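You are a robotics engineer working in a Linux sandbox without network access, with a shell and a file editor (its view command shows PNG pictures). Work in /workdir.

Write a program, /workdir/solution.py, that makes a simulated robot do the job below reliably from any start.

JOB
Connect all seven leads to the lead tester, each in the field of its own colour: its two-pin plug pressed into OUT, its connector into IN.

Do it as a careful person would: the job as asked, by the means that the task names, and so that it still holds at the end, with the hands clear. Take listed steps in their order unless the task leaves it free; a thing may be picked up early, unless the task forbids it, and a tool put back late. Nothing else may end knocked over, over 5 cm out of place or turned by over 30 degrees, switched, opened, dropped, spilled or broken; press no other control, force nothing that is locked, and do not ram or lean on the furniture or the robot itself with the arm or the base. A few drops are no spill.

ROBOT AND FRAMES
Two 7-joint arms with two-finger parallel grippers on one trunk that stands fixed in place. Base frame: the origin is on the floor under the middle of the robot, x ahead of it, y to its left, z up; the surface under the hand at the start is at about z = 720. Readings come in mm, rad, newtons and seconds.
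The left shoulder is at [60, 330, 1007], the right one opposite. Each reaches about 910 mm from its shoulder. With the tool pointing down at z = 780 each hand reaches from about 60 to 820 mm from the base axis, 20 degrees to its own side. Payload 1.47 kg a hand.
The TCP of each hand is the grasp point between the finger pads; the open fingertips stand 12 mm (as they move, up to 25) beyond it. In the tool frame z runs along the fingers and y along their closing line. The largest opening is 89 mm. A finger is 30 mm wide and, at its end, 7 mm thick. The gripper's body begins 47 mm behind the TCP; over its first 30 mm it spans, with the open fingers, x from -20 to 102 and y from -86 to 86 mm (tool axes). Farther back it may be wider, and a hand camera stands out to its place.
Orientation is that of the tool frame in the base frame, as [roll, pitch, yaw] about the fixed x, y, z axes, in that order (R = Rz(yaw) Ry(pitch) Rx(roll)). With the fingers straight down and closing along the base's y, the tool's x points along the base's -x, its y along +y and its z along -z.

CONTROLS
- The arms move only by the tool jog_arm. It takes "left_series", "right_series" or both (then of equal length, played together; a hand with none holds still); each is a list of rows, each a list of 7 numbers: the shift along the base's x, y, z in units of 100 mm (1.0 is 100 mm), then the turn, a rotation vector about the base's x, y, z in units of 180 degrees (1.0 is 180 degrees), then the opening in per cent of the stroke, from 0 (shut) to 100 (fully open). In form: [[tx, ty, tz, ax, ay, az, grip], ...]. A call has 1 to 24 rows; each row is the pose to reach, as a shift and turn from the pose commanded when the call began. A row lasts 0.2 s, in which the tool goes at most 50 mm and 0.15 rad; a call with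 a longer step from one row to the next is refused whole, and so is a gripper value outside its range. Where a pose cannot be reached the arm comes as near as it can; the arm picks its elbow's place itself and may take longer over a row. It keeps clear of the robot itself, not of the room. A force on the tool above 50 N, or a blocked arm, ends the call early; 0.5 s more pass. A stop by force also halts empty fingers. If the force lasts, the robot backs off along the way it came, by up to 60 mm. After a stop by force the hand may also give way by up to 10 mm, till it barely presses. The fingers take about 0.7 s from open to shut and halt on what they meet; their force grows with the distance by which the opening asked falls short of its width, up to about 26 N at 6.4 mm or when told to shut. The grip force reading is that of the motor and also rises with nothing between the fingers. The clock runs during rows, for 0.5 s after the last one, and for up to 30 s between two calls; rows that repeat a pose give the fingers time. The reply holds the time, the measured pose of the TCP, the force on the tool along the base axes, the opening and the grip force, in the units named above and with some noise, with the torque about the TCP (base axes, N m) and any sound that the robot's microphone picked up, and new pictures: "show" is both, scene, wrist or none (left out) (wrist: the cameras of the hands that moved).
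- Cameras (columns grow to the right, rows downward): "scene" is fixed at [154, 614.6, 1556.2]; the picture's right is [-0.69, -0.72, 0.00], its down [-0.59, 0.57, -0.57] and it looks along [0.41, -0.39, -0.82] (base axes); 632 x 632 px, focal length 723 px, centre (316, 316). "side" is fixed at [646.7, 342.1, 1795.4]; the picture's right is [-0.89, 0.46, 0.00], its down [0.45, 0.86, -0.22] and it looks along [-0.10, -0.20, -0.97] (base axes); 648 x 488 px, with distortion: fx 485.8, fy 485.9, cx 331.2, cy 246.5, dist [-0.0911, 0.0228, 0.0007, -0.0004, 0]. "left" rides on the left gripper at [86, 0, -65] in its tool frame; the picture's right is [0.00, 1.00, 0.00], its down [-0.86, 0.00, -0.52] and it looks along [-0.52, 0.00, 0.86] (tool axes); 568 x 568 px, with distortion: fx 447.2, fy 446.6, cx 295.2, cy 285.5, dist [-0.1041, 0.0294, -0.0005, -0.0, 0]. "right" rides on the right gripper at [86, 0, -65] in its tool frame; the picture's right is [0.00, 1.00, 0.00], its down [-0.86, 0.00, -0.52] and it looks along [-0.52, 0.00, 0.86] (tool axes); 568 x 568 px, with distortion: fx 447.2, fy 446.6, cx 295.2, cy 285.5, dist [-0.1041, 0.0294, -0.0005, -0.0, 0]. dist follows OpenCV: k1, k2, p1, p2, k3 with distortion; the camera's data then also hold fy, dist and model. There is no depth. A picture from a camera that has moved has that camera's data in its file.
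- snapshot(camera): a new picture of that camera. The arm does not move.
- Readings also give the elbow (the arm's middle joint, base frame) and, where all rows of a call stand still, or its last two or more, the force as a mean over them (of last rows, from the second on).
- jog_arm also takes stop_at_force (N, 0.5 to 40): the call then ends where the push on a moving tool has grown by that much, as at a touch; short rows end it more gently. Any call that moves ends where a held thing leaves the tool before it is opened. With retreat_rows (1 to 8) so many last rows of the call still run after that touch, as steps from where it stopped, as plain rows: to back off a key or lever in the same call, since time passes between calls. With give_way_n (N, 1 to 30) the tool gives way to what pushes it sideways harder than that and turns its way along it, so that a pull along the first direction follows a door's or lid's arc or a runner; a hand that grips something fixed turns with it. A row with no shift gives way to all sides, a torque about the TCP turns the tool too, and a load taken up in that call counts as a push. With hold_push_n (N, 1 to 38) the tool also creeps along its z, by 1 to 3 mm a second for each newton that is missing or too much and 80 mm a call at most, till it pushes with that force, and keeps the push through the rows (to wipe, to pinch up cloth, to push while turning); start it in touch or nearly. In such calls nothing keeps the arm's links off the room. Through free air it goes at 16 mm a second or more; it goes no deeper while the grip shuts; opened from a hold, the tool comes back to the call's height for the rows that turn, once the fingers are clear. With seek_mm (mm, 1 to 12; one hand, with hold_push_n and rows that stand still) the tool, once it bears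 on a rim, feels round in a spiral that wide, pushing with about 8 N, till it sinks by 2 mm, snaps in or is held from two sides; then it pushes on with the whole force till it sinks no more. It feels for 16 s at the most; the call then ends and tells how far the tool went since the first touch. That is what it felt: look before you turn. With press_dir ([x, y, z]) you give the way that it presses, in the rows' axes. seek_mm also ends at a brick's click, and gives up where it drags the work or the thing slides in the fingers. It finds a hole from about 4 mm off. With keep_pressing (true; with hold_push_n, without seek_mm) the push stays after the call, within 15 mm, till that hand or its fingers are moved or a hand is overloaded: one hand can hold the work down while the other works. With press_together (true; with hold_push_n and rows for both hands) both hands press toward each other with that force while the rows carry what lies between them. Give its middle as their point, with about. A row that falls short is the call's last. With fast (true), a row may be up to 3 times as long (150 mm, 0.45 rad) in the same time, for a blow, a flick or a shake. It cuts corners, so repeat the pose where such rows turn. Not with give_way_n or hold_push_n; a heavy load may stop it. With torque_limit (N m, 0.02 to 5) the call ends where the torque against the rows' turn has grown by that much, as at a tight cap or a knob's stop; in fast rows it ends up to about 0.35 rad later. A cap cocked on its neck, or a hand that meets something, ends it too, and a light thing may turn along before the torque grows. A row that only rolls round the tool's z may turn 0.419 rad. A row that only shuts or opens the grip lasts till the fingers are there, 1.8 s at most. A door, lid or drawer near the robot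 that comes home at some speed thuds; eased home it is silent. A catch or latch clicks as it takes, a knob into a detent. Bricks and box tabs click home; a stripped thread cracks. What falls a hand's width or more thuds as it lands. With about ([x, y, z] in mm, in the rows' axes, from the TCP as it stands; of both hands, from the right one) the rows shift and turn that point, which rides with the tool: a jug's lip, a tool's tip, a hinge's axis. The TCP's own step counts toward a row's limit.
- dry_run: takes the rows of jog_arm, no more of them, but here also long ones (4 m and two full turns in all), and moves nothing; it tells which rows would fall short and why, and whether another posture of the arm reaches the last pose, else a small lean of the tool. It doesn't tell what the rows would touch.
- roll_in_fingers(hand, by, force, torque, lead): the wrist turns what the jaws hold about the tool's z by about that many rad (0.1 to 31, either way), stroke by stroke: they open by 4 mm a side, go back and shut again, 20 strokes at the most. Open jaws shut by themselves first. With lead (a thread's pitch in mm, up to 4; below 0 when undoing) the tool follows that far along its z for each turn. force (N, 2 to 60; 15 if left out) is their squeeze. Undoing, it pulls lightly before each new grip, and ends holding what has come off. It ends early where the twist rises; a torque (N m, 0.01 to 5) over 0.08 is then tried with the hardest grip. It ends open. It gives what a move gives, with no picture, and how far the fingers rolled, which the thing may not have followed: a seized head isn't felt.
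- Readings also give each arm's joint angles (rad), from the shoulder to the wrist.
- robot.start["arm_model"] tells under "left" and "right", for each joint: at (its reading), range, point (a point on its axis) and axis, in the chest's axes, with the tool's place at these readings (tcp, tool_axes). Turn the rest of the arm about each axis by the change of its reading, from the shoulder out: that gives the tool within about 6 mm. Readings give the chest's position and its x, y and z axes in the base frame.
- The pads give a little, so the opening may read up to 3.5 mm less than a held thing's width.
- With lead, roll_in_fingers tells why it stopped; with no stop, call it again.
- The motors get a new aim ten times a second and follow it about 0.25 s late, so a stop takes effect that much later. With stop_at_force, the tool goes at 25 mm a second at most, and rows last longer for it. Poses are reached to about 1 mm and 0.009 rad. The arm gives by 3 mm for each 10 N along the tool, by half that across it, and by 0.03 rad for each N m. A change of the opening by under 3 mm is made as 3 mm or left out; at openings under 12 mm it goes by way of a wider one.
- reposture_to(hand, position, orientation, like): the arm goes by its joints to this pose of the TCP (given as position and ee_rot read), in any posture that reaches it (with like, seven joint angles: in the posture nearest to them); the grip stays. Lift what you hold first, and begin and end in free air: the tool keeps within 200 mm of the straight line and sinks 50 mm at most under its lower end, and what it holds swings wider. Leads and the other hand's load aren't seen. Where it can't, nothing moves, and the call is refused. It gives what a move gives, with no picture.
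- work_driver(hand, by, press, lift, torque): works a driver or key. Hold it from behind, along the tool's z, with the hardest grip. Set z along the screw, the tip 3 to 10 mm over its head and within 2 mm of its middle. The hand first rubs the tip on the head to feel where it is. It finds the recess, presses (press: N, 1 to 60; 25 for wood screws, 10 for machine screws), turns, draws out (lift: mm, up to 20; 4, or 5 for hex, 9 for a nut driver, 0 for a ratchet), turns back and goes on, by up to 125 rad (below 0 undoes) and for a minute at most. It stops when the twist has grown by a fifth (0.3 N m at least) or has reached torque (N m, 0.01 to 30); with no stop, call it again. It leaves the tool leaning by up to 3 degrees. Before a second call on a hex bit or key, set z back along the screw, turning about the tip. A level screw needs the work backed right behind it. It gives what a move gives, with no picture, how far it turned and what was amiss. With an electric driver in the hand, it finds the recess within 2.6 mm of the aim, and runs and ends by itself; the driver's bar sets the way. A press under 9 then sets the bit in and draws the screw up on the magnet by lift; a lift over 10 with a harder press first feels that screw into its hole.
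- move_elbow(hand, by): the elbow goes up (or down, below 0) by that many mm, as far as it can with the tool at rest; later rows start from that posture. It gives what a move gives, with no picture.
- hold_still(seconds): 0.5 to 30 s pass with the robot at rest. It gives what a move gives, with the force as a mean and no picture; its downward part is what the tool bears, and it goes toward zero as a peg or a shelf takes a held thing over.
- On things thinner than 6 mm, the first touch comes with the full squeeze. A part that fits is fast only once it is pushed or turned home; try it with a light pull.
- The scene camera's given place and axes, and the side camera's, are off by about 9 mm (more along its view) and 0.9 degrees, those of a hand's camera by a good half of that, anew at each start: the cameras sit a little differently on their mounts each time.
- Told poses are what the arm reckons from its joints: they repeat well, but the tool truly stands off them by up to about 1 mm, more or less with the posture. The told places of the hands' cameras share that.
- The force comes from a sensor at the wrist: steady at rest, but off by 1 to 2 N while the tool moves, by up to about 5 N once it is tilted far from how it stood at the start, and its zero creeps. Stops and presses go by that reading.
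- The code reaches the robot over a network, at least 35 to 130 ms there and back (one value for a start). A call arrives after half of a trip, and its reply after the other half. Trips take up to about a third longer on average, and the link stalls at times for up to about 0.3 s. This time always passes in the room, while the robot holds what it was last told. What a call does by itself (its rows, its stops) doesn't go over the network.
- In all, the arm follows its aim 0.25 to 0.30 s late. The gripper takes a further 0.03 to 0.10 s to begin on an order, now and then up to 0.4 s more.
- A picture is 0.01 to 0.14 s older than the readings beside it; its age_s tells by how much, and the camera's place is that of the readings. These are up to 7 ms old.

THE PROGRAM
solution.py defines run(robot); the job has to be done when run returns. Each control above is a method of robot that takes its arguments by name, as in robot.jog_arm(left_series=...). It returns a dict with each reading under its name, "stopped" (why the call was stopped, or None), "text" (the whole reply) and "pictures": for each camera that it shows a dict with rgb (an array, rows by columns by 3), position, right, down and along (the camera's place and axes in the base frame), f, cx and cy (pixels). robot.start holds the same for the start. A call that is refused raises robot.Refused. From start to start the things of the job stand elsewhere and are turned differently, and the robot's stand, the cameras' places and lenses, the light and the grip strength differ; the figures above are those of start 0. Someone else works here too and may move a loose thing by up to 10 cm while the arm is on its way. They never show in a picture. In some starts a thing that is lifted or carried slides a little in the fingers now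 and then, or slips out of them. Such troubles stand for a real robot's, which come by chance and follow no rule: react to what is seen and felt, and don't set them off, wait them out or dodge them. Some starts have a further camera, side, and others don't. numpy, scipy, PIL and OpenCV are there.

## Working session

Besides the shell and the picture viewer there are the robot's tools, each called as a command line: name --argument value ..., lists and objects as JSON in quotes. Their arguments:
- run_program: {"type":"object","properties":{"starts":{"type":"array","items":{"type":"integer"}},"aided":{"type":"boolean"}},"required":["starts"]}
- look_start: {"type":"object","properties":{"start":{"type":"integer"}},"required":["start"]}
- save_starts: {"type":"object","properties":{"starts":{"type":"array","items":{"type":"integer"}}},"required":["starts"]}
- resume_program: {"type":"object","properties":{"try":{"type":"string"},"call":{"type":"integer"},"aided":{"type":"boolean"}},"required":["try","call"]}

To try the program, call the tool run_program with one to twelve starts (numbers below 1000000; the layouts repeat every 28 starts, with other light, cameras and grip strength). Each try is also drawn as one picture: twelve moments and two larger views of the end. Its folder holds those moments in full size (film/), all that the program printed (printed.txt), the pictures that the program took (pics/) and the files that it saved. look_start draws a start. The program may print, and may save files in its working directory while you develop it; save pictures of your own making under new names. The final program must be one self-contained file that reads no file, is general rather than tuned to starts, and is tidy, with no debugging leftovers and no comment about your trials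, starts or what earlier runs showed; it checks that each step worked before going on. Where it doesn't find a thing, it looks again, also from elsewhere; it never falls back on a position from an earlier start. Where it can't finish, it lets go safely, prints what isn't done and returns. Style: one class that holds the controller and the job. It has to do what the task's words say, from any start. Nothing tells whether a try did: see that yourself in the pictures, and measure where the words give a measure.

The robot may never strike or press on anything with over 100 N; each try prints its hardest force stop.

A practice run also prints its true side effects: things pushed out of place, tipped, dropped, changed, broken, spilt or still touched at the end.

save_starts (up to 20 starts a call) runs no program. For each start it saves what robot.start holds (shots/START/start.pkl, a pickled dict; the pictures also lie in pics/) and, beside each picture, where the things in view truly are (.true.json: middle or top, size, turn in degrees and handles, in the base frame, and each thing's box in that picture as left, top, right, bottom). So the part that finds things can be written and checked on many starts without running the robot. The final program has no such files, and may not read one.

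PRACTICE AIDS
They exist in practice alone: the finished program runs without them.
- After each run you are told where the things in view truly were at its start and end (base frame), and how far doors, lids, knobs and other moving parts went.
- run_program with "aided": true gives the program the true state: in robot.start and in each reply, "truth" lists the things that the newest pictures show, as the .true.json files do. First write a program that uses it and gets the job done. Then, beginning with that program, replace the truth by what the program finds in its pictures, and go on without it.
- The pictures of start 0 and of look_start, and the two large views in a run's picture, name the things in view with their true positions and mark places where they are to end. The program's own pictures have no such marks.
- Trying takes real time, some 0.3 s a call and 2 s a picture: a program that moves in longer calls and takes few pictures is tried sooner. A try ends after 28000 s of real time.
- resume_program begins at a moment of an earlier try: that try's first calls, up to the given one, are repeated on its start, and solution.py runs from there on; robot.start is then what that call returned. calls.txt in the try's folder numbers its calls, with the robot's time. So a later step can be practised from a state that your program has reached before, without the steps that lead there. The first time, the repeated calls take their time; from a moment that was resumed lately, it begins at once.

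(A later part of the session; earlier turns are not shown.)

```bash
cd /workdir; ls; wc -l src/*.py; cat dev/mk.sh; cat dev/full.py; diff -r src src_v034
```

```text
dev
pics
runs
shots
solution.py
src
src_onehand
src_v024
src_v025
src_v027
src_v028
src_v030
src_v032b
src_v033
src_v034
start0
view
   146 src/a_geom.py
    68 src/a_hand.py
   160 src/b_tester.py
   193 src/c_arm.py
    54 src/d_parts.py
   265 src/e_see.py
    59 src/f_room.py
   104 src/g_grips.py
   932 src/h_job.py
  1981 total
cat src/[a-m]*.py dev/xdev.py $1 > solution.py
import signal
CAP=1400
class Cap(Exception): pass
_con=LeadJob.connect
def connect(s,colour):
    todo=s.free_ends(colour); _con(s,colour)
    if todo: scene(s)
LeadJob.connect=connect
_adv=LeadJob.advance
def advance(s,colour):
    if s.robot.n>CAP: raise Cap()
    return _adv(s,colour)
LeadJob.advance=advance
def _alarm(*a): raise TimeoutError('watchdog')
def run(robot):
    try: signal.signal(signal.SIGALRM,_alarm); signal.alarm(3300)
    except Exception as e: log('no alarm',e)
    j=LeadJob(Spy(robot))
    try: j.run()
    except Cap: scene(j); log('CAP')
    except Exception: log(traceback.format_exc())
    signal.alarm(0)
    keep(j); log('END',j.undone())
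diff -r src/e_see.py src_v034/e_see.py
17,18c17,18
< KIN = {'black': {'grey': (0.4, 0.9), 'brown': (-0.2, 0.8)}, 'grey': {'white': (0.1, 0.5), 'black': (-0.2, 0.5)},
<        'white': {'grey': (0.2, 0.9)}, 'brown': {'red': (0.1, 0.5), 'black': (-0.2, 0.0)}, 'red': {'brown': (0.2, 0.5)}, 'green': {}, 'blue': {}}
---
> KIN = {'black': {'grey': (0.4, 0.9)}, 'grey': {'white': (0.1, 0.5), 'black': (-0.2, 0.5)}, 'white': {'grey': (0.2, 0.9)},
>        'brown': {'red': (0.1, 0.5), 'black': (-0.2, 0.0)}, 'red': {'brown': (0.2, 0.5)}, 'green': {}, 'blue': {}}
68,69c68
<     glare = smooth[..., 1] * ((tint[..., 0] > 0.15) & (smooth.min(-1) > 150))
<     apart['white'] = apart['white'] * np.clip((242 - glare) / 20, 0, 1) - np.clip((glare - 205) / 3, 0, 8)
---
>     apart['white'] -= np.clip((smooth[..., 1] - 205) / 3, 0, 8) * (tint[..., 0] > 0.15)
diff -r src/h_job.py src_v034/h_job.py
495,499c495,496
<             part = before
<             if likeness([adapted(s, end[1], part) for s in sights_of(sights[:1], part[:3, 3])], end[1], part) < 0.6:
<                 self.loose.pop(mate_of(end), None)
<                 self.failed_picks.append(plan['pick'])
<                 raise Setback('it is not where it was')
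---
>             self.loose.pop(mate_of(end), None)
>             raise Setback('it is not where it was')
```

```bash
cd /workdir; cat src/a_geom.py src/a_hand.py src/b_tester.py
```

```text
import functools
import itertools

import numpy as np
import cv2
from scipy.optimize import least_squares
from scipy.spatial import cKDTree
from scipy.spatial.transform import Rotation

X, Y, Z = np.eye(3)
HANDS = ('left', 'right')
SIDE = {'left': 1, 'right': -1}
OPEN = 88.9
DOWN = np.diag([-1.0, 1.0, -1.0])
TABLE = 720.0


# ---------------------------------------------------------------- geometry
# A pose is a 4 x 4 matrix in mm.

def turn(vector):
    return cv2.Rodrigues(np.asarray(vector, float))[0]


def turn_vector(matrix):
    return Rotation.from_matrix(matrix[:3, :3]).as_rotvec()


def pose(position=(0, 0, 0), axes=np.eye(3)):
    out = np.eye(4)
    out[:3, :3], out[:3, 3] = axes, position
    return out


def inverse(T):
    return pose(-T[:3, :3].T @ T[:3, 3], T[:3, :3].T)


def apply(T, points):
    return np.asarray(points, float) @ T[:3, :3].T + T[:3, 3]


def shifted(T, by):
    return pose(T[:3, 3] + by, T[:3, :3])


def small_move(six):
    return pose(six[:3], turn(six[3:6]))


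def flat_pose(x, y, z, yaw):
    return pose((x, y, z), turn(Z * yaw))


def yaw_of(T):
    return np.arctan2(T[1, 0], T[0, 0])


def unit(vector):
    return vector / max(np.linalg.norm(vector), 1e-9)


def distance(A, B):
    """How far two poses are apart: mm and rad."""
    return np.linalg.norm(A[:3, 3] - B[:3, 3]), np.linalg.norm(turn_vector(A @ inverse(B)))


def is_near(A, B, mm, rad):
    return bool((np.array(distance(A, B)) < (mm, rad)).all())


# ---------------------------------------------------------------- cameras
# A view is a dict: a hand camera's picture freed of distortion, the camera's pose as told and as calibrated,
# and the mask of the pixels that are blind (outside the picture or on the fingers).

SIZE, FOCUS = 640, 447.0
LENS = np.array([[FOCUS, 0, SIZE / 2], [0, FOCUS, SIZE / 2], [0, 0, 1]])
RAYS = (np.stack([*np.meshgrid(np.arange(SIZE), np.arange(SIZE)), np.ones((SIZE, SIZE))], -1)
        @ np.linalg.inv(LENS).T).astype(np.float32)
CAMERA = np.array([86.0, 0.0, -65.0])


def make_view(picture, hand, tool, gap, mount):
    u, _, vt = np.linalg.svd(np.array([picture[k] for k in ('right', 'down', 'along')], float).T)
    lens = np.array([[picture['f'], 0, picture['cx']], [0, picture.get('fy', picture['f']), picture['cy']], [0, 0, 1]])
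    places = cv2.initUndistortRectifyMap(lens, np.array(picture.get('dist', np.zeros(5)), float), None, LENS,
                                         (SIZE, SIZE), cv2.CV_32FC2)[0]
    rgb = np.ascontiguousarray(picture['rgb'])
    view = {'rgb': cv2.remap(rgb, places, None, cv2.INTER_CUBIC, borderMode=cv2.BORDER_REPLICATE),
            'outside': ((places < 1) | (places > np.array(rgb.shape[1::-1]) - 2)).any(-1),
            'told': pose(picture['position'], u @ vt), 'hand': hand, 'tool': tool, 'gap': gap}
    return mounted(view, mount)


def mounted(view, mount):
    """Sets the camera's pose, and what follows from it, for a correction of its mount."""
    view['pose'] = view['told'] @ mount
    fingers = covered(view, *(apply(view['tool'], block) for block in finger_blocks(view['gap'])))
    view['blind'] = cv2.dilate(fingers, np.ones((11, 11), np.uint8)) | view['outside']
    view['blind'][[0, -1]] = view['blind'][:, [0, -1]] = 1
    return view


def project(camera, points):
    q = apply(inverse(camera), points)
    return np.clip(q[..., :2] / np.maximum(q[..., 2:], 5.0), -9, 9) * FOCUS + SIZE / 2


def covered(view, *bodies):
    """Mask of the pixels that show these convex bodies (each a set of points in the base frame)."""
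    mask = np.zeros((SIZE, SIZE), np.uint8)
    for points in bodies:
        cv2.fillConvexPoly(mask, cv2.convexHull(np.round(project(view['pose'], points)).astype(np.int32)), 1)
    return mask


def open_sight(view, pixels):
    return sample(view['blind'], pixels) == 0


def sample(image, pixels):
    pixels = pixels.astype(np.float32)
    return cv2.remap(image, pixels[..., 0], pixels[..., 1], cv2.INTER_LINEAR, borderMode=cv2.BORDER_REPLICATE)


def grid(x0, x1, y0, y1, step):
    """Points of a plane's patch; rows run along x and columns along y."""
    x, y = np.meshgrid(np.arange(x0, x1 + step / 2, step), np.arange(y0, y1 + step / 2, step), indexing='ij')
    return np.stack([x, y, np.zeros_like(x)], -1)


def box_points(half_x, half_y, z0, z1, step):
    """A list of points that fill a box."""
    return (grid(-half_x, half_x, -half_y, half_y, step)[:, :, None] + Z * np.arange(z0, z1 + 1, step)[:, None]).reshape(-1, 3)


def peak(score):
    """Place (row, column; between the cells) and height of a map's maximum."""
    at = np.array(np.unravel_index(np.argmax(score), score.shape))
    fine = at.astype(float)
    for axis, step in enumerate(np.eye(2, dtype=int)):
        if 0 < at[axis] < score.shape[axis] - 1:
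            a, b, c = score[tuple(at - step)], score[tuple(at)], score[tuple(at + step)]
            fine[axis] += 0.5 * (a - c) / min(a - 2 * b + c, -1e-9)
    return fine, float(score[tuple(at)])


# ---------------------------------------------------------------- the hand

def other(hand):
    return HANDS[1 - HANDS.index(hand)]


def tip_length(gap):
    """How far the fingertips stand beyond the TCP at an opening."""
    return 12.0 + np.sqrt(55.0 ** 2 - (gap / 2 - 9.0) ** 2) - 42.0


def box_corners(x0, x1, y0, y1, z0, z1):
    return np.array([(x, y, z) for x in (x0, x1) for y in (y0, y1) for z in (z0, z1)], float)


def finger_blocks(gap):
    """Convex blocks (tool frame) that hold the fingers and their links."""
    tip, half = tip_length(gap), gap / 2
    blocks = [box_corners(-15, 15, half, half + 7, tip - 45, tip),
              box_corners(-13, 13, half, half + 14, tip - 50, tip - 14),
              np.vstack([box_corners(-14, 14, half, half + 22, tip - 50, tip - 36),
                         box_corners(-14, 14, half, half + 42, tip - 66, tip - 56)])]
    return blocks + [block * (1, -1, 1) for block in blocks]


def box_edges(x0, x1, y0, y1, z0, z1, step):
    """Points along the edges of a box."""
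    corners = box_corners(x0, x1, y0, y1, z0, z1)
    return np.unique(np.vstack([np.linspace(a, b, int(np.abs(a - b).max() / step) + 2)
                                for a in corners for b in corners if (a < b).sum() == 1 and (a == b).sum() == 2]), axis=0)


@functools.lru_cache(None)
def hand_balls(gap):
    """Balls (x, y, z, radius; tool frame) that outline the hand at an opening, with a margin."""
    tip, half = tip_length(gap), gap / 2
    finger = [(box_edges(-15, 15, half, half + 7, tip - 14, tip, 11), 0),
              (box_edges(-13, 13, half, half + 14, tip - 36, tip - 14, 14), 1),
              (box_edges(-14, 14, half + 10, half + 22, tip - 48, tip - 36, 30), 2),
              (box_edges(-14, 14, 30, 53 + 0.75 * half + 4, tip - 72, tip - 58, 20), 3)]
    pieces = finger + [(points * (1, -1, 1), radius) for points, radius in finger] + [
        (box_edges(-20, 20, -52, 52, -75, -47, 22), 4), (box_edges(-38, 38, -45, 45, -185, -85, 35), 5),
        (box_edges(-55, -30, -25, 25, -118, -78, 26), 4), (box_edges(66, 108, -16, 16, -100, -60, 22), 6)]
    return np.vstack([np.c_[points, np.full(len(points), radius)] for points, radius in pieces])


def hand_at(tool, gap):
    balls = hand_balls(round(gap))
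    return np.c_[apply(tool, balls[:, :3]), balls[:, 3]]


def lowest(balls):
    return (balls[:, 2] - balls[:, 3]).min()


def facing(heading, lean=0.0):
    """Tool axes with the camera on the side of a heading and the fingers leaning that way."""
    return turn(Z * (heading - np.pi)) @ DOWN @ turn(Y * lean)


def looking_at(place, direction, reach, heading):
    """Tool pose whose camera sees a place along a direction, from reach mm away and clear of the fingers."""
    line = np.array([-np.sin(0.38), 0.0, np.cos(0.38)])
    axes = facing(heading)
    axis = np.cross(axes @ line, direction)
    axes = turn(unit(axis) * np.arcsin(np.linalg.norm(axis))) @ axes
    return pose(place - direction * reach - axes @ CAMERA, axes)

# ---------------------------------------------------------------- the tester
# Its frame lies on its top at the middle field's OUT: x away from the IN row, y along the row.

FIELDS = ('grey', 'green', 'brown', 'blue', 'white', 'red', 'black')
FIELD_PAINT = {'grey': (150, 150, 152), 'green': (50, 135, 70), 'brown': (110, 62, 42), 'blue': (50, 95, 180),
               'white': (235, 235, 230), 'red': (195, 45, 42), 'black': (42, 42, 45)}
PITCH = 48.0
IN_ROW = -56.0
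PIN_OFFSET = 9.5
TESTER_HEIGHT = 55.0
TESTER_NEAR, TESTER_FAR, TESTER_END = -82.0, 34.0, 178.0


def socket_place(colour, kind):
    return np.array([0.0 if kind == 'plug' else IN_ROW, PITCH * (FIELDS.index(colour) - 3), 0.0])


def opening_places():
    """Middles of the 21 openings: per field the two holes of OUT, then IN."""
    return np.array([socket_place(colour, kind) + side * PIN_OFFSET * Y for colour in FIELDS
                     for kind, side in (('plug', -1), ('plug', 1), ('connector', 0))])


OPENINGS = opening_places()


def panel_picture(points):
    """Colours of the tester's top at points of its frame."""
    x, y = points[..., 0], points[..., 1]
    index = np.clip(np.round(y / PITCH) + 3, 0, 6).astype(int)
    side = np.abs(y - PITCH * (index - 3))
    out = np.full(x.shape + (3,), 205.0, np.float32)
    field = (side < 21.5) & (x > -75) & (x < 18.5)
    out[field] = np.array([FIELD_PAINT[c] for c in FIELDS])[index[field]]
    out[((side < 17) & (np.abs(x) < 10)) | ((side < 14) & (np.abs(x - IN_ROW) < 9))] = 215
    out[(np.hypot(side - PIN_OFFSET, x) < 2.65) | ((side < 9) & (np.abs(x - IN_ROW) < 4.75))] = 30
    return out


def contrast(rgb):
    """Brightness and two colour differences, on a logarithmic scale."""
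    r, g, b = np.moveaxis(np.log(rgb.astype(np.float32) + 12), -1, 0)
    return np.stack([(r + g + b) / 3, r - g, b - (r + g) / 2], -1)


def find_tester(views, last=None, step=3.0):
    """Rough pose of the tester and how well its panel matches (up to 1); it is looked for near its last pose, if any."""
    plane = grid(250, 980, -480, 640, step) + Z * (TABLE + TESTER_HEIGHT)
    top, weight = np.zeros(plane.shape, np.float32), np.zeros(plane.shape[:2], np.float32)
    for view in views:
        pixels = project(view['pose'], plane)
        seen = open_sight(view, pixels) / np.linalg.norm(plane - view['pose'][:3, 3], axis=-1).astype(np.float32)
        better = seen > weight
        top[better] = sample(contrast(cv2.GaussianBlur(view['rgb'], (0, 0), 1.2)), pixels)[better]
        weight = np.maximum(weight, seen)
    top[weight == 0] = np.median(top[weight > 0], axis=0)
    top -= cv2.GaussianBlur(top, (0, 0), 30 / step)
    patch = grid(-150, 150, -201, 201, step)
    middle = X * (TESTER_NEAR + TESTER_FAR) / 2
    best = (-1.0, None)
    places = plane[:1 - len(patch), :1 - len(patch[0])] - patch[0, 0]
    for yaw in np.radians(np.arange(-40, 41, 2.0)):
        local = patch @ turn(Z * yaw) + middle
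        mask = ((np.abs(local[..., 0] - middle[0]) < 54) & (np.abs(local[..., 1]) < 174)).astype(np.float32)
        model = cv2.GaussianBlur(contrast(panel_picture(local)), (0, 0), 0.6)
        model = (model - model[mask > 0].mean(0)) * mask[..., None]
        power = cv2.matchTemplate((top ** 2).sum(-1), mask, cv2.TM_CCORR)
        score = cv2.matchTemplate(top, model, cv2.TM_CCORR) / np.sqrt((power + 20) * (model ** 2).sum())
        if last is not None:
            away = np.linalg.norm(places - apply(last, middle), axis=-1) + 100 * abs(yaw - yaw_of(last))
            score *= np.interp(away, (8, 16, 140, 200), (1.3, 1, 1, 0))
        at, height = peak(score)
        if height > best[0]:
            best = (height, pose(places[0, 0] + np.append(at * step, 0), turn(Z * yaw)) @ pose(-middle))
    return best[1], best[0]


def opening_template(half_x, half_y, step, is_pocket):
    fine = grid(-half_x - step * 0.375, half_x + step * 0.375, -half_y - step * 0.375, half_y + step * 0.375, step / 4)
    x, y = fine[..., 0], fine[..., 1]
    dark = (np.abs(x) < 4.75) & (np.abs(y) < 9) if is_pocket else np.hypot(x, y) < 2.65
    return cv2.GaussianBlur(cv2.resize(1 - dark.astype(np.float32), None, fx=0.25, fy=0.25,
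                                       interpolation=cv2.INTER_AREA), (0, 0), 0.5 / step)


def see_openings(view, tester, reach):
    """Indices and pixels of the openings that show unhidden within reach (mm) of where they are expected."""
    step = 0.25
    grey = cv2.cvtColor(view['rgb'], cv2.COLOR_RGB2GRAY).astype(np.float32)
    found = {}
    for is_pocket, half_x, half_y in ((False, 5.5, 5.5), (True, 7.5, 12.0)):
        template = opening_template(half_x, half_y, step, is_pocket)
        patch = grid(-half_x - reach, half_x + reach, -half_y - reach, half_y + reach, step)
        for index, place in enumerate(OPENINGS):
            if (index % 3 == 2) != is_pocket:
                continue
            corners = project(view['pose'], apply(tester, place + grid(-6, 6, -6, 6, 12)))
            if not open_sight(view, corners).all():
                continue
            image = sample(grey, project(view['pose'], apply(tester, place + patch)))
            at, height = peak(cv2.matchTemplate(image, template, cv2.TM_CCOEFF_NORMED))
            offset = np.append(at * step - reach, 0)
            if height > 0.85 and np.abs(offset).max() < reach - step:
                found[index] = project(view['pose'], apply(tester, place + offset))
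    order = sorted(found)
    return np.array(order, int), np.array([found[k] for k in order]).reshape(-1, 2)


def fit_tester(view, tester, indices, pixels, freedom):
    """The tester's pose that explains the seen openings; freedom: how far each of its 6 values may stray."""
    def misfit(six):
        moved = tester @ small_move(six * freedom)
        return np.append((project(view['pose'], apply(moved, OPENINGS[indices])) - pixels).ravel() / 0.3, six)
    fit = least_squares(misfit, np.zeros(6), loss='soft_l1')
    errors = np.linalg.norm(fit.fun[:-6].reshape(-1, 2), axis=1) * 0.3
    return tester @ small_move(fit.x * freedom), errors


def track_tester(view, tester, reach=8.0):
    """The tester's pose in one view and the openings that agree with it, or None."""
    for reach, freedom in ((reach, (9, 9, 2, 0.005, 0.005, 0.04)), (2.5, (3, 3, 3, 0.01, 0.01, 0.02))):
        indices, pixels = see_openings(view, tester, reach)
        if len(indices) < 3:
            return None
        tester, errors = fit_tester(view, tester, indices, pixels, np.array(freedom))
    good = errors < 1.5
    return (tester, indices[good], pixels[good]) if good.sum() >= 3 else None


def followed(views, tester):
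    """The tester's pose: as it was, unless some views clearly show its openings elsewhere."""
    found, _ = find_tester(views, tester)
    tracks = [track_tester(view, tester if is_near(found, tester, 5, 0.04) else found, 10.0) for view in views]
    for found, indices, _ in sorted(filter(None, tracks), key=lambda track: len(track[1]))[-1:]:
        if np.linalg.norm(apply(found, OPENINGS[indices]) - apply(tester, OPENINGS[indices]), axis=1).mean() > 4:
            return flat_pose(*found[:2, 3], tester[2, 3], yaw_of(found))
    return tester


def calibrate(sightings, tester):
    """Fit the cameras' mounts and the tester's pose to sightings: (view, indices, pixels)."""
    mount_spread = np.array([5, 5, 5, 0.01, 0.01, 0.01])
    arm_spread = np.array([0.4, 0.4, 0.4, 0.001, 0.001, 0.001])

    def unpack(values):
        found = flat_pose(*(tester[:2, 3] + values[:2]), TABLE + TESTER_HEIGHT + values[2] * 3,
                          yaw_of(tester) + values[3] * 0.01)
        return found, {hand: small_move(values[4 + 6 * k:10 + 6 * k] * mount_spread) for k, hand in enumerate(HANDS)}

    def misfit(values):
        found, mounts = unpack(values)
        out = [values[2:3], values[4:]]
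        for (view, indices, pixels), stray in zip(sightings, values[16:].reshape(-1, 6)):
            camera = view['told'] @ mounts[view['hand']] @ small_move(stray * arm_spread)
            out.append((project(camera, apply(found, OPENINGS[indices])) - pixels).ravel() / 0.3)
        return np.concatenate(out)

    return unpack(least_squares(misfit, np.zeros(16 + 6 * len(sightings)), loss='soft_l1', f_scale=2.0).x)
```

```bash
cd /workdir; cat src/c_arm.py src/d_parts.py src/f_room.py src/g_grips.py
```

```text
# ---------------------------------------------------------------- the arms
# The same joint angles give mirrored postures of the two arms.

PARKED = np.array([-0.55, -1.05, 0.0, 2.35, 0.0, 1.8, -2.0])
SWIVELS = [np.array([0.4 + 0.8 * k, 0.3, -k, 1.7, 0.3 * k, 1.2, -2.0]) for k in (0.0, 0.6, -0.6, 1.2, -1.2)]
LEANING = [np.array([0.4 + 0.8 * k, 0.45, -k, 2.2, -k, -0.3, -2.4]) for k in (0.6, 1.0, 0.2, -0.6)]
TRAVEL_HEIGHT = TABLE + 280
GENTLE = (16.0, 0.09)


def arm_chain(start, hand):
    """The arm's joints and tool in the base frame, at the joint readings 'at'."""
    model = start['arm_model'][hand]
    chest = pose(start['chest position'], np.array(start['chest axes'], float).T)
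    axes = np.array([unit(chest[:3, :3] @ a) for a in np.array(model['axis'], float)])
    cross = np.array([np.cross(np.eye(3), a) for a in axes])
    return {'at': np.array(model['at']), 'range': np.array(model['range']), 'axes': axes,
            'cross': cross, 'square': cross @ cross, 'points': apply(chest, model['point']),
            'tool': chest @ pose(model['tcp'], np.array(model['tool_axes'], float).T)}


def arm_at(chain, joints):
    """Tool pose, and a point on and the direction of each joint's axis."""
    change = (joints - chain['at'])[:, None, None]
    turns = np.eye(3) + np.sin(change) * chain['cross'] + (1 - np.cos(change)) * chain['square']
    R, t, points, axes = np.eye(3), np.zeros(3), [], []
    for point, axis, own in zip(chain['points'], chain['axes'], turns):
        points.append(R @ point + t)
        axes.append(R @ axis)
        R = R @ own
        t = points[-1] - R @ point
    return pose(t, R) @ chain['tool'], np.array(points), np.array(axes)


def follow(chain, joints, goal):
    """Joints after the arm has followed its aim to a nearby pose, the tool's pose, and the joints' places and axes."""
    low, high = chain['range'].T
    at, points, axes = arm_at(chain, joints)
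    for _ in range(3):
        error = np.append((goal[:3, 3] - at[:3, 3]) / 1000, cv2.Rodrigues(goal[:3, :3] @ at[:3, :3].T)[0])
        if error @ error < 1e-7:
            break
        lever = (at[:3, 3] - points) / 1000
        jacobian = np.hstack([axes[:, [1, 2, 0]] * lever[:, [2, 0, 1]] - axes[:, [2, 0, 1]] * lever[:, [1, 2, 0]], axes]).T
        for _ in range(2):
            change = jacobian.T @ np.linalg.solve(jacobian @ jacobian.T + 2e-4 * np.eye(6), error)
            beyond = (joints + change < low) | (joints + change > high)
            if not beyond.any():
                break
            jacobian = jacobian * ~beyond
        joints = np.clip(joints + change, low, high)
        at, points, axes = arm_at(chain, joints)
    return joints, at, (points, axes)


def step_count(start, target, step, swing):
    return int(np.ceil(max(*np.divide(distance(start, target), (step, swing)), 0.5)))


def between(start, target, share):
    return pose(start[:3, 3] + (target - start)[:3, 3] * share, turn(turn_vector(target @ inverse(start)) * share) @ start[:3, :3])


def steps(start, targets, step=45.0, swing=0.14):
    """Poses along straight lines from the start through the targets, at most step mm and swing rad apart."""
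    return [at[0] for at in joint_steps([start], [[target] for target in targets], step, swing)]


def joint_steps(starts, stages, step=45.0, swing=0.14):
    """The same for tools that move together; each stage has a target for each of them."""
    path = []
    for targets in stages:
        count = max(step_count(*ends, step, swing) for ends in zip(starts, targets))
        path += [[between(*ends, k / count) for ends in zip(starts, targets)] for k in range(1, count + 1)]
        starts = targets
    return path


def link_balls(points, axes):
    """Balls (x, y, z, radius) that hold the arm's links, from the places and axes of its joints."""
    wrist = points[4]
    forearm, knuckle = wrist + axes[4] * ((points[3] - wrist) @ axes[4]), points[6] + axes[6] * ((wrist - points[6]) @ axes[6])
    places = [np.linspace(points[0], points[2], 5), np.linspace(forearm, wrist, 7), np.linspace(knuckle, points[6], 3)]
    places += [middle + np.outer((-1, 1), axis) * 50 for middle, axis in
               ((points[2], axes[3]), (points[3], axes[3]), (forearm, axes[3]), (wrist, axes[5] * 0.8))]
    return np.c_[np.vstack(places), [65] * 5 + [55] * 7 + [50] * 3 + [58] * 6 + [52] * 2]


def arm_balls(chain, joints, gap):
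    tool, *links = arm_at(chain, joints)
    return np.vstack([hand_at(tool, gap), link_balls(*links)])


def arm_blocks(chain, joints, gap):
    """Blocks round an arm and its hand."""
    tool, points, axes = arm_at(chain, joints)
    half = 58 + 0.4 * gap
    return [block(tool, -20, 20, -gap / 2 - 25, gap / 2 + 25, -47, 27), block(tool, -55, 112, -half, half, -190, -40),
            *(block(pose(ball[:3]), *np.tile((-0.9 * ball[3], 0.9 * ball[3]), 3)) for ball in link_balls(points, axes))]


def posture_near(chain, joints, goal):
    """Joints that put the tool at a pose, found from a starting posture; None where that fails."""
    endless = dict(chain, range=chain['range'] * np.array([1, 1, 1, 1, 1, 1, 9])[:, None])
    at = arm_at(chain, joints)[0]
    for aim in steps(at, [goal], 150, 0.4) + [goal]:
        joints, at, _ = follow(endless, joints, aim)
    joints = np.append(joints[:6], (joints[6] + np.pi) % (2 * np.pi) - np.pi)
    return joints if has_arrived(chain, joints, at, goal) else None


def gliding(chain, joints, target, gap, obstacles):
    """Small steps of the joints to a posture, with the tool on or near a straight line; None where the arm would touch."""
    start, goal = arm_at(chain, joints)[0], arm_at(chain, target)[0]
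    count = int(max(np.abs(target - joints).max() / 0.35, distance(start, goal)[0] / 60)) + 1
    for straight in (True, False):
        postures = [joints]
        for done in range(count):
            aim, posture = between(start, goal, (done + 1) / count), postures[-1] + (target - postures[-1]) / (count - done)
            posture = follow(chain, posture, aim)[0] if straight else posture
            if (not is_near(arm_at(chain, posture)[0], aim, 20 + gap, 0.6) or np.abs(posture - postures[-1]).max() > 0.6
                    or clearance(arm_balls(chain, posture, gap), obstacles) < 0):
                break
            postures.append(posture)
        else:
            return postures[1:]
    return None


def has_arrived(chain, joints, at, goal):
    """Is the tool at its goal, with some travel left in every joint and a bend in the elbow?"""
    low, high = chain['range'].T
    return (np.abs(at - goal)[:3].max() < 1.5 and np.abs(at - goal)[:3, :3].max() < 0.01
            and (joints > low + 0.05).all() and (joints < high - 0.05).all() and joints[3] > 0.65)


def rehearse(chain, joints, legs):
    """The joints after some legs, each (targets, opening, obstacles); None where the arm can't follow or would touch."""
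    at = arm_at(chain, joints)[0]
    for targets, gap, obstacles in legs:
        for goal in steps(at, targets):
            before, most = joints, 0.1 + np.dot(distance(at, goal), (1 / 120, 2.5))
            joints, at, links = follow(chain, joints, goal)
            if (not has_arrived(chain, joints, at, goal) or np.abs(joints - before)[::2].max() > min(most, 0.5)
                    or clearance(np.vstack([hand_at(goal, gap), link_balls(*links)]), obstacles) < 0):
                return None
    return joints


def passage(chain, joints, seed, legs):
    """The postures through which the arm glides to the first pose of some legs, and its joints after the legs; or None.

    It arrives in a posture like the seed. With no seed it takes no postures, and just follows the tool there."""
    targets, gap, obstacles = legs[0]
    start = joints if seed is None else posture_near(chain, seed, targets[0])
    last = None if start is None else rehearse(chain, start, legs)
    postures = [] if last is None or seed is None else gliding(chain, joints, start, gap, obstacles)
    return None if last is None or postures is None else (postures, last)


def rehearse_together(chains, joints, stages, obstacles):
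    """Rehearses stages for both arms at once, each with an end in its hand; they have to keep clear of each other."""
    joints = list(joints)

    def others(k):
        return obstacles + arm_blocks(chains[1 - k], joints[1 - k], 28)

    halves = [eased(others(k), arm_balls(chains[k], joints[k], 28))[1] for k in (0, 1)]
    for goals in joint_steps([arm_at(*arm)[0] for arm in zip(chains, joints)], stages, *GENTLE):
        for k in (0, 1):
            joints[k] = rehearse(chains[k], joints[k], [([goals[k]], 28, (packed(others(k))[0], halves[k]))])
            if joints[k] is None:
                return None
    return joints


def raised(chain, tool, gap):
    """The pose over a tool pose from which the hand can travel above everything on the table."""
    return in_reach(chain, shifted(tool, Z * max(TRAVEL_HEIGHT - lowest(hand_at(tool, gap)), 0)))


def stretch(chain, tool):
    """The distance from the shoulder to the wrist that a tool pose needs."""
    x, y, z = apply(inverse(tool), chain['points'][0])
    return np.hypot(np.hypot(x, y) - 76, z + 247)


def in_reach(chain, tool):
    """A pose, drawn toward the shoulder as far as the arm's length asks."""
    inward = unit((chain['points'][0] - tool[:3, 3]) * (1, 1, 0))
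    nearer = (shifted(tool, way * inward) for way in range(0, 500, 10))
    return next((near for near in nearer if stretch(chain, near) <= 625), tool)


# ---------------------------------------------------------------- the ends of a lead
# A part's frame: x toward its tip, y along its width. Each piece of it is a tube of sections
# (x, half width, half thickness) with a squareness, a sideways offset and a material.

PIN = [(9.5, 2, 2), (25.5, 2, 2), (27, 1, 1)]
BARREL = [(11.5, 4, 4), (26, 4, 4)]
CORD = ([(-42, 2.2, 2.2), (-27, 2.2, 2.2)], 2, 0, 'plastic')
PIECES = {
    'plug': [([(-27, 9.6, 7.5), (-23, 8.8, 7.5), (-18.5, 8.9, 7.5), (-11.5, 13.4, 7.5), (9.5, 14, 7.5)], 12, 0, 'plastic'),
             (PIN, 2, -PIN_OFFSET, 'brass'), (PIN, 2, PIN_OFFSET, 'brass'), CORD],
    'connector': [([(-26, 3.3, 3.3), (-15, 4.6, 4.6), (-15, 9, 5.5), (-13, 10.5, 7), (10, 10.5, 7), (11.5, 9, 5.5)],
                   5, 0, 'plastic'), (BARREL, 2, -4, 'plastic'), (BARREL, 2, 4, 'plastic'), CORD]}
TIP = {'plug': 27.0, 'connector': 26.0}
WIDTH = {'plug': 28.0, 'connector': 21.0}
LYING = {'plug': 7.5, 'connector': 7.0}


def even_points(line, step):
    """A polyline resampled in even steps of at most step."""
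    along = np.append(0, np.cumsum(np.linalg.norm(np.diff(line, axis=0), axis=1)))
    at = np.linspace(0, along[-1], max(int(np.ceil(along[-1] / step)), 4) + 1)
    return np.stack([np.interp(at, along, column) for column in np.transpose(line)], 1)


def tube(sections, squareness, offset, step):
    """Middles and outward area vectors of the facets of a closed tube."""
    sections = np.array([(sections[0][0], 0, 0), *sections, (sections[-1][0], 0, 0)], float)
    angle = np.linspace(0, 2 * np.pi, 97)
    ring = np.stack([np.cos(angle), np.sin(angle)], 1)
    size = sections[:, 1:].max(0)
    ring = even_points(size * ring / np.linalg.norm(ring, squareness, axis=1, keepdims=True), step) / size
    profile = np.vstack([even_points(part, step)[k:] for k, part in ((0, sections[:2]), (1, sections[1:-1]),
                                                                     (1, sections[-2:]))])
    mesh = np.concatenate([np.repeat(profile[:, None, :1], len(ring), 1), profile[:, None, 1:] * ring], -1)
    a, b, c, d = mesh[:-1, :-1], mesh[:-1, 1:], mesh[1:, 1:], mesh[1:, :-1]
    return ((a + b + c + d) / 4 + Y * offset).reshape(-1, 3), np.cross(c - a, d - b).reshape(-1, 3) / 2


def part_skin(kind, step):
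    """Facets of a part: middles, area vectors, and whether each is of brass."""
    tubes = [tube(sections, squareness, offset, step) for sections, squareness, offset, _ in PIECES[kind]]
    brass = [np.full(len(points), piece[3] == 'brass') for (points, _), piece in zip(tubes, PIECES[kind])]
    return np.vstack([t[0] for t in tubes]), np.vstack([t[1] for t in tubes]), np.concatenate(brass)


SKINS = {kind: (part_skin(kind, 4.5), part_skin(kind, 2.0)) for kind in PIECES}
BLOCKS = {kind: [tube(*piece[:3], 3.0)[0] for piece in pieces] for kind, pieces in PIECES.items()}


def part_blocks(kind, part):
    """The pieces of a part at a pose, each as a set of points in the base frame."""
    return [apply(part, points) for points in BLOCKS[kind]]


# ---------------------------------------------------------------- the room
# An obstacle is a block: (pose of its middle, half sizes).

def block(frame, x0, x1, y0, y1, z0, z1):
    low, high = np.array([(x0, y0, z0), (x1, y1, z1)], float)
    return frame @ pose((low + high) / 2), (high - low) / 2


def packed(blocks):
    return np.array([inverse(frame)[:3] for frame, _ in blocks]), np.array([half for _, half in blocks])


def clearance(balls, obstacles, axis=None):
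    """The least distance between balls and packed blocks (with axis 1: each block); below 0 where they cut."""
    frames, halves = obstacles
    beyond = np.abs(frames[:, :, :3] @ balls[:, :3].T + frames[:, :, 3:]) - halves[..., None]
    return (np.sqrt((np.maximum(beyond, 0) ** 2).sum(1)) + np.minimum(beyond.max(1), 0) - balls[:, 3]).min(axis)


def eased(blocks, balls):
    """Packed blocks; those that some balls cut already are shrunk, so that the balls can get away from them."""
    frames, halves = packed(blocks)
    return frames, halves + 1.5 * np.minimum(clearance(balls, (frames, halves), 1) - 2, 0)[:, None]


def walls(left):
    """The table, the wall on its left, the shelf over its far side and the robot's mast."""
    return [block(np.eye(4), *sides) for sides in (
        (-200, 1500, -1500, 1500, 0, TABLE), (-500, 1500, left, 1500, 0, 2500),
        (700, 1500, -1500, 1500, 1340, 2500), (-200, -20, -70, 70, 0, 1800))]


def map_table(views, tester, parts, step=5.0):
    """The table's left edge, and blocks round the other things that stand on it."""
    plane = grid(100, 1150, -800, 900, step) + Z * TABLE
    bare, seen = np.zeros((2,) + plane.shape[:2], bool)
    for view in views:
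        pixels = project(view['pose'], plane)
        shown = open_sight(view, pixels) & (sample(view['depth'], pixels) > 9000)
        bare |= shown & (sample(view['bare'].astype(np.uint8), pixels) > 0)
        seen |= shown
    _, pieces, stats, _ = cv2.connectedComponentsWithStats(cv2.erode(bare.astype(np.uint8), np.ones((3, 3))), connectivity=4)
    x, y = plane[pieces == 1 + np.argmax(stats[1:, 4])][:, :2].T
    near, far, left = np.percentile(x, 0.2), np.percentile(x, 99.8), np.percentile(y[x > 350], 99.7)
    rest = seen & ~bare & (plane[..., 0] > near + 20) & (plane[..., 0] < far - 20) & (plane[..., 1] < left - 20)
    local = apply(inverse(tester), plane)
    rest &= (np.abs(local[..., 0] + 24) > 90) | (np.abs(local[..., 1]) > TESTER_END + 30)
    for part in parts:
        rest &= np.linalg.norm(plane - part[:3, 3], axis=-1) > 45
    rest = cv2.morphologyEx(rest.astype(np.uint8), cv2.MORPH_OPEN, np.ones((4, 4)))
    things = []
    for outline in cv2.findContours(rest, cv2.RETR_EXTERNAL, cv2.CHAIN_APPROX_SIMPLE)[0]:
        points = plane[outline[:, 0, 1], outline[:, 0, 0], :2].astype(np.float32)
        middle, sides, degrees = cv2.minAreaRect(points)
        a, b = np.array(sides) / 2 + 8
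        things.append(block(flat_pose(*middle, TABLE, np.radians(degrees)), -a, a, -b, b, 0, min(20 + 1.4 * min(a, b), 220)))
    return left, things


# ---------------------------------------------------------------- grips and routes
# A grip is the tool's pose in the part's frame. The fingers slant in from the cord's end of a part, so that the hand
# clears the table where the part lies and the tester where it stands upright.

FINGER_FRONT = {'plug': 7.0, 'connector': 8.5}
CORD_WIDTH = 3.0
SEATED = {'plug': 10.0, 'connector': 12.0}
HANGING = TABLE + 440
# Where the connector may wait while the plug goes in: beyond and beside OUT (mm). The first place is for the field at
# the right end alone, whose slack would otherwise fall on the leads that lie there.
WAITING_PLACES = ((90, 230), (-30, 230), (-90, 230), (-140, 200), (-190, 160), (-220, 100))
# Tries at a socket: the push (N), how widely to feel for it and along which places to push cords off it first (mm),
# and whether to take a half seated end anew.
TRIES = ((30, 4, (), False), (36, 5, ((0, 72), (0, -13), (0, 0), (16, 0), (-16, 0), (0, 0), (0, 18)), True),
         (36, 7, ((-30, 72), (-30, 0), (36, 0), (0, 0), (0, 20), (0, -13)), False),
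         (36, 11, ((16, 72), (16, -13), (-16, -13), (-16, 20)), True))
# Ways to look at a hanging end, from the side and from the front: how far ahead and inward for each step down.
HANGING_VIEWS = (((1.0, 1.3), (1.2, 1.8), (0.7, 0.9), (1.5, 1.3)), ((0.9, 0), (1.2, 0), (1.7, 0), (1.2, 0.4), (2.4, 0)))
AIR_SLANTS = {'plug': (48, 55, 62, 72, 82), 'connector': (45, 36, 55, 30, 24, 64, 73, 82)}
# The heading at which a hand has its camera toward the robot and a little toward the other hand.
INWARD = {'left': -2.85, 'right': 2.85}
# Kinds of grip, the best first. In degrees: the slant, the hand's place round the part (0: over its broad face),
# and the hand's turn about its own axis (0: the camera is on the tip's side).
SEATING_GRIPS = {'plug': [(60, 0, 0), (52, 0, 0), (47, 0, 0)],
                 'connector': [(45, 0, 0), (55, 0, 0), (36, 0, 0), (65, 0, 0), (28, 0, 0)]}
LIFTING_GRIPS = [(slant, round_part, spin) for round_part in (0, 90) for slant, spin in
                ((0, 0), (0, 180), (20, 0), (-20, 180), (40, 0), (20, 180), (-20, 0), (58, 0), (40, 180))]
# An end is taken for seating it, or just for lifting it: by its body, across its corners or by its cord. For each manner:
# by how much the fingers may be rolled and skewed against it (degrees), and how deep they have to bite (mm).
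MANNERS = {'seating': ((0, 12, -12, 22, -22), (0,), 9), 'body': ((0, 8, -8, 15, -15), (0, 15, -15), 4),
           'corners': ((0, 8, -8), (30, -30), 6), 'cord': ((0,), (0,), 11)}


def is_backward(grip):
    """Is the camera on the cord's side?"""
    return bool(grip[0, 0] < 0)


def bearing(tool):
    """The heading in which the fingers point."""
    return np.arctan2(tool[1, 2], tool[0, 2])


def mate_of(end):
    return end[0], 'connector' if end[1] == 'plug' else 'plug'


def slanted_grip(slant, front, depth, gap):
    """Fingers at a slant to the part; they end at x = front, and their lowest corners lie at z = depth."""
    x, z = X * np.cos(slant) + Z * np.sin(slant), X * np.sin(slant) - Z * np.cos(slant)
    end = X * (front - 15 * x[0]) + Z * (depth + 15 * abs(x[2]))
    return pose(end - tip_length(gap) * z, np.c_[x, np.cross(z, x), z])


def rolled(part, degrees):
    return part @ pose(axes=turn(X * np.radians(degrees)))


def spun(frame, degrees):
    return frame @ pose(axes=turn(Z * np.radians(degrees)))


def upright(tester, colour, kind, height):
    """The pose of a part that stands over its socket at a height, its upper face toward the robot."""
    return tester @ pose(socket_place(colour, kind) + Z * height, np.c_[-Z, -Y, -X])


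def part_block(kind, part):
    return block(part, -30, TIP[kind], -WIDTH[kind] / 2, WIDTH[kind] / 2, -LYING[kind], LYING[kind])


def overhang(axes, hold):
    """How far the fingers, or the end that they hold, reach below the TCP."""
    part = np.vstack(part_blocks(hold['end'][1], pose(axes=axes) @ inverse(hold['grip'])))
    return -min(lowest(hand_at(pose(axes=axes), hold['width'])), part[:, 2].min())


def room_for_fingers(pick, gaps, obstacles):
    return min(clearance(hand_at(pick, gap), obstacles) for gap in gaps)


def way_in(pick, reach):
    """The pose from which the open fingers come down round a part."""
    return shifted(pick, unit(Z - pick[:3, 1] * pick[2, 1]) * reach)


def both_ways(first, last):
    """The short and the long turn from one heading to another."""
    change = (last - first + np.pi) % (2 * np.pi) - np.pi
    return change, change - np.copysign(2 * np.pi, change)


def turning_route(places, first, change):
    """Poses through places, with the fingers down and the camera's heading changing evenly."""
    places = even_points(np.array(places), 80)
    return [pose(place, facing(first + change * share)) for place, share in zip(places, np.linspace(0, 1, len(places)))]


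def orbit(tool, pivot, angle, way):
    """Poses of a tool that swings round the upright line through a pivot, while this shifts along a way."""
    return [pose(pivot + way * share, turn(Z * angle * share)) @ pose(-pivot) @ tool
            for share in np.linspace(0, 1, int(abs(angle) / 0.5) + 2)[1:]]
```

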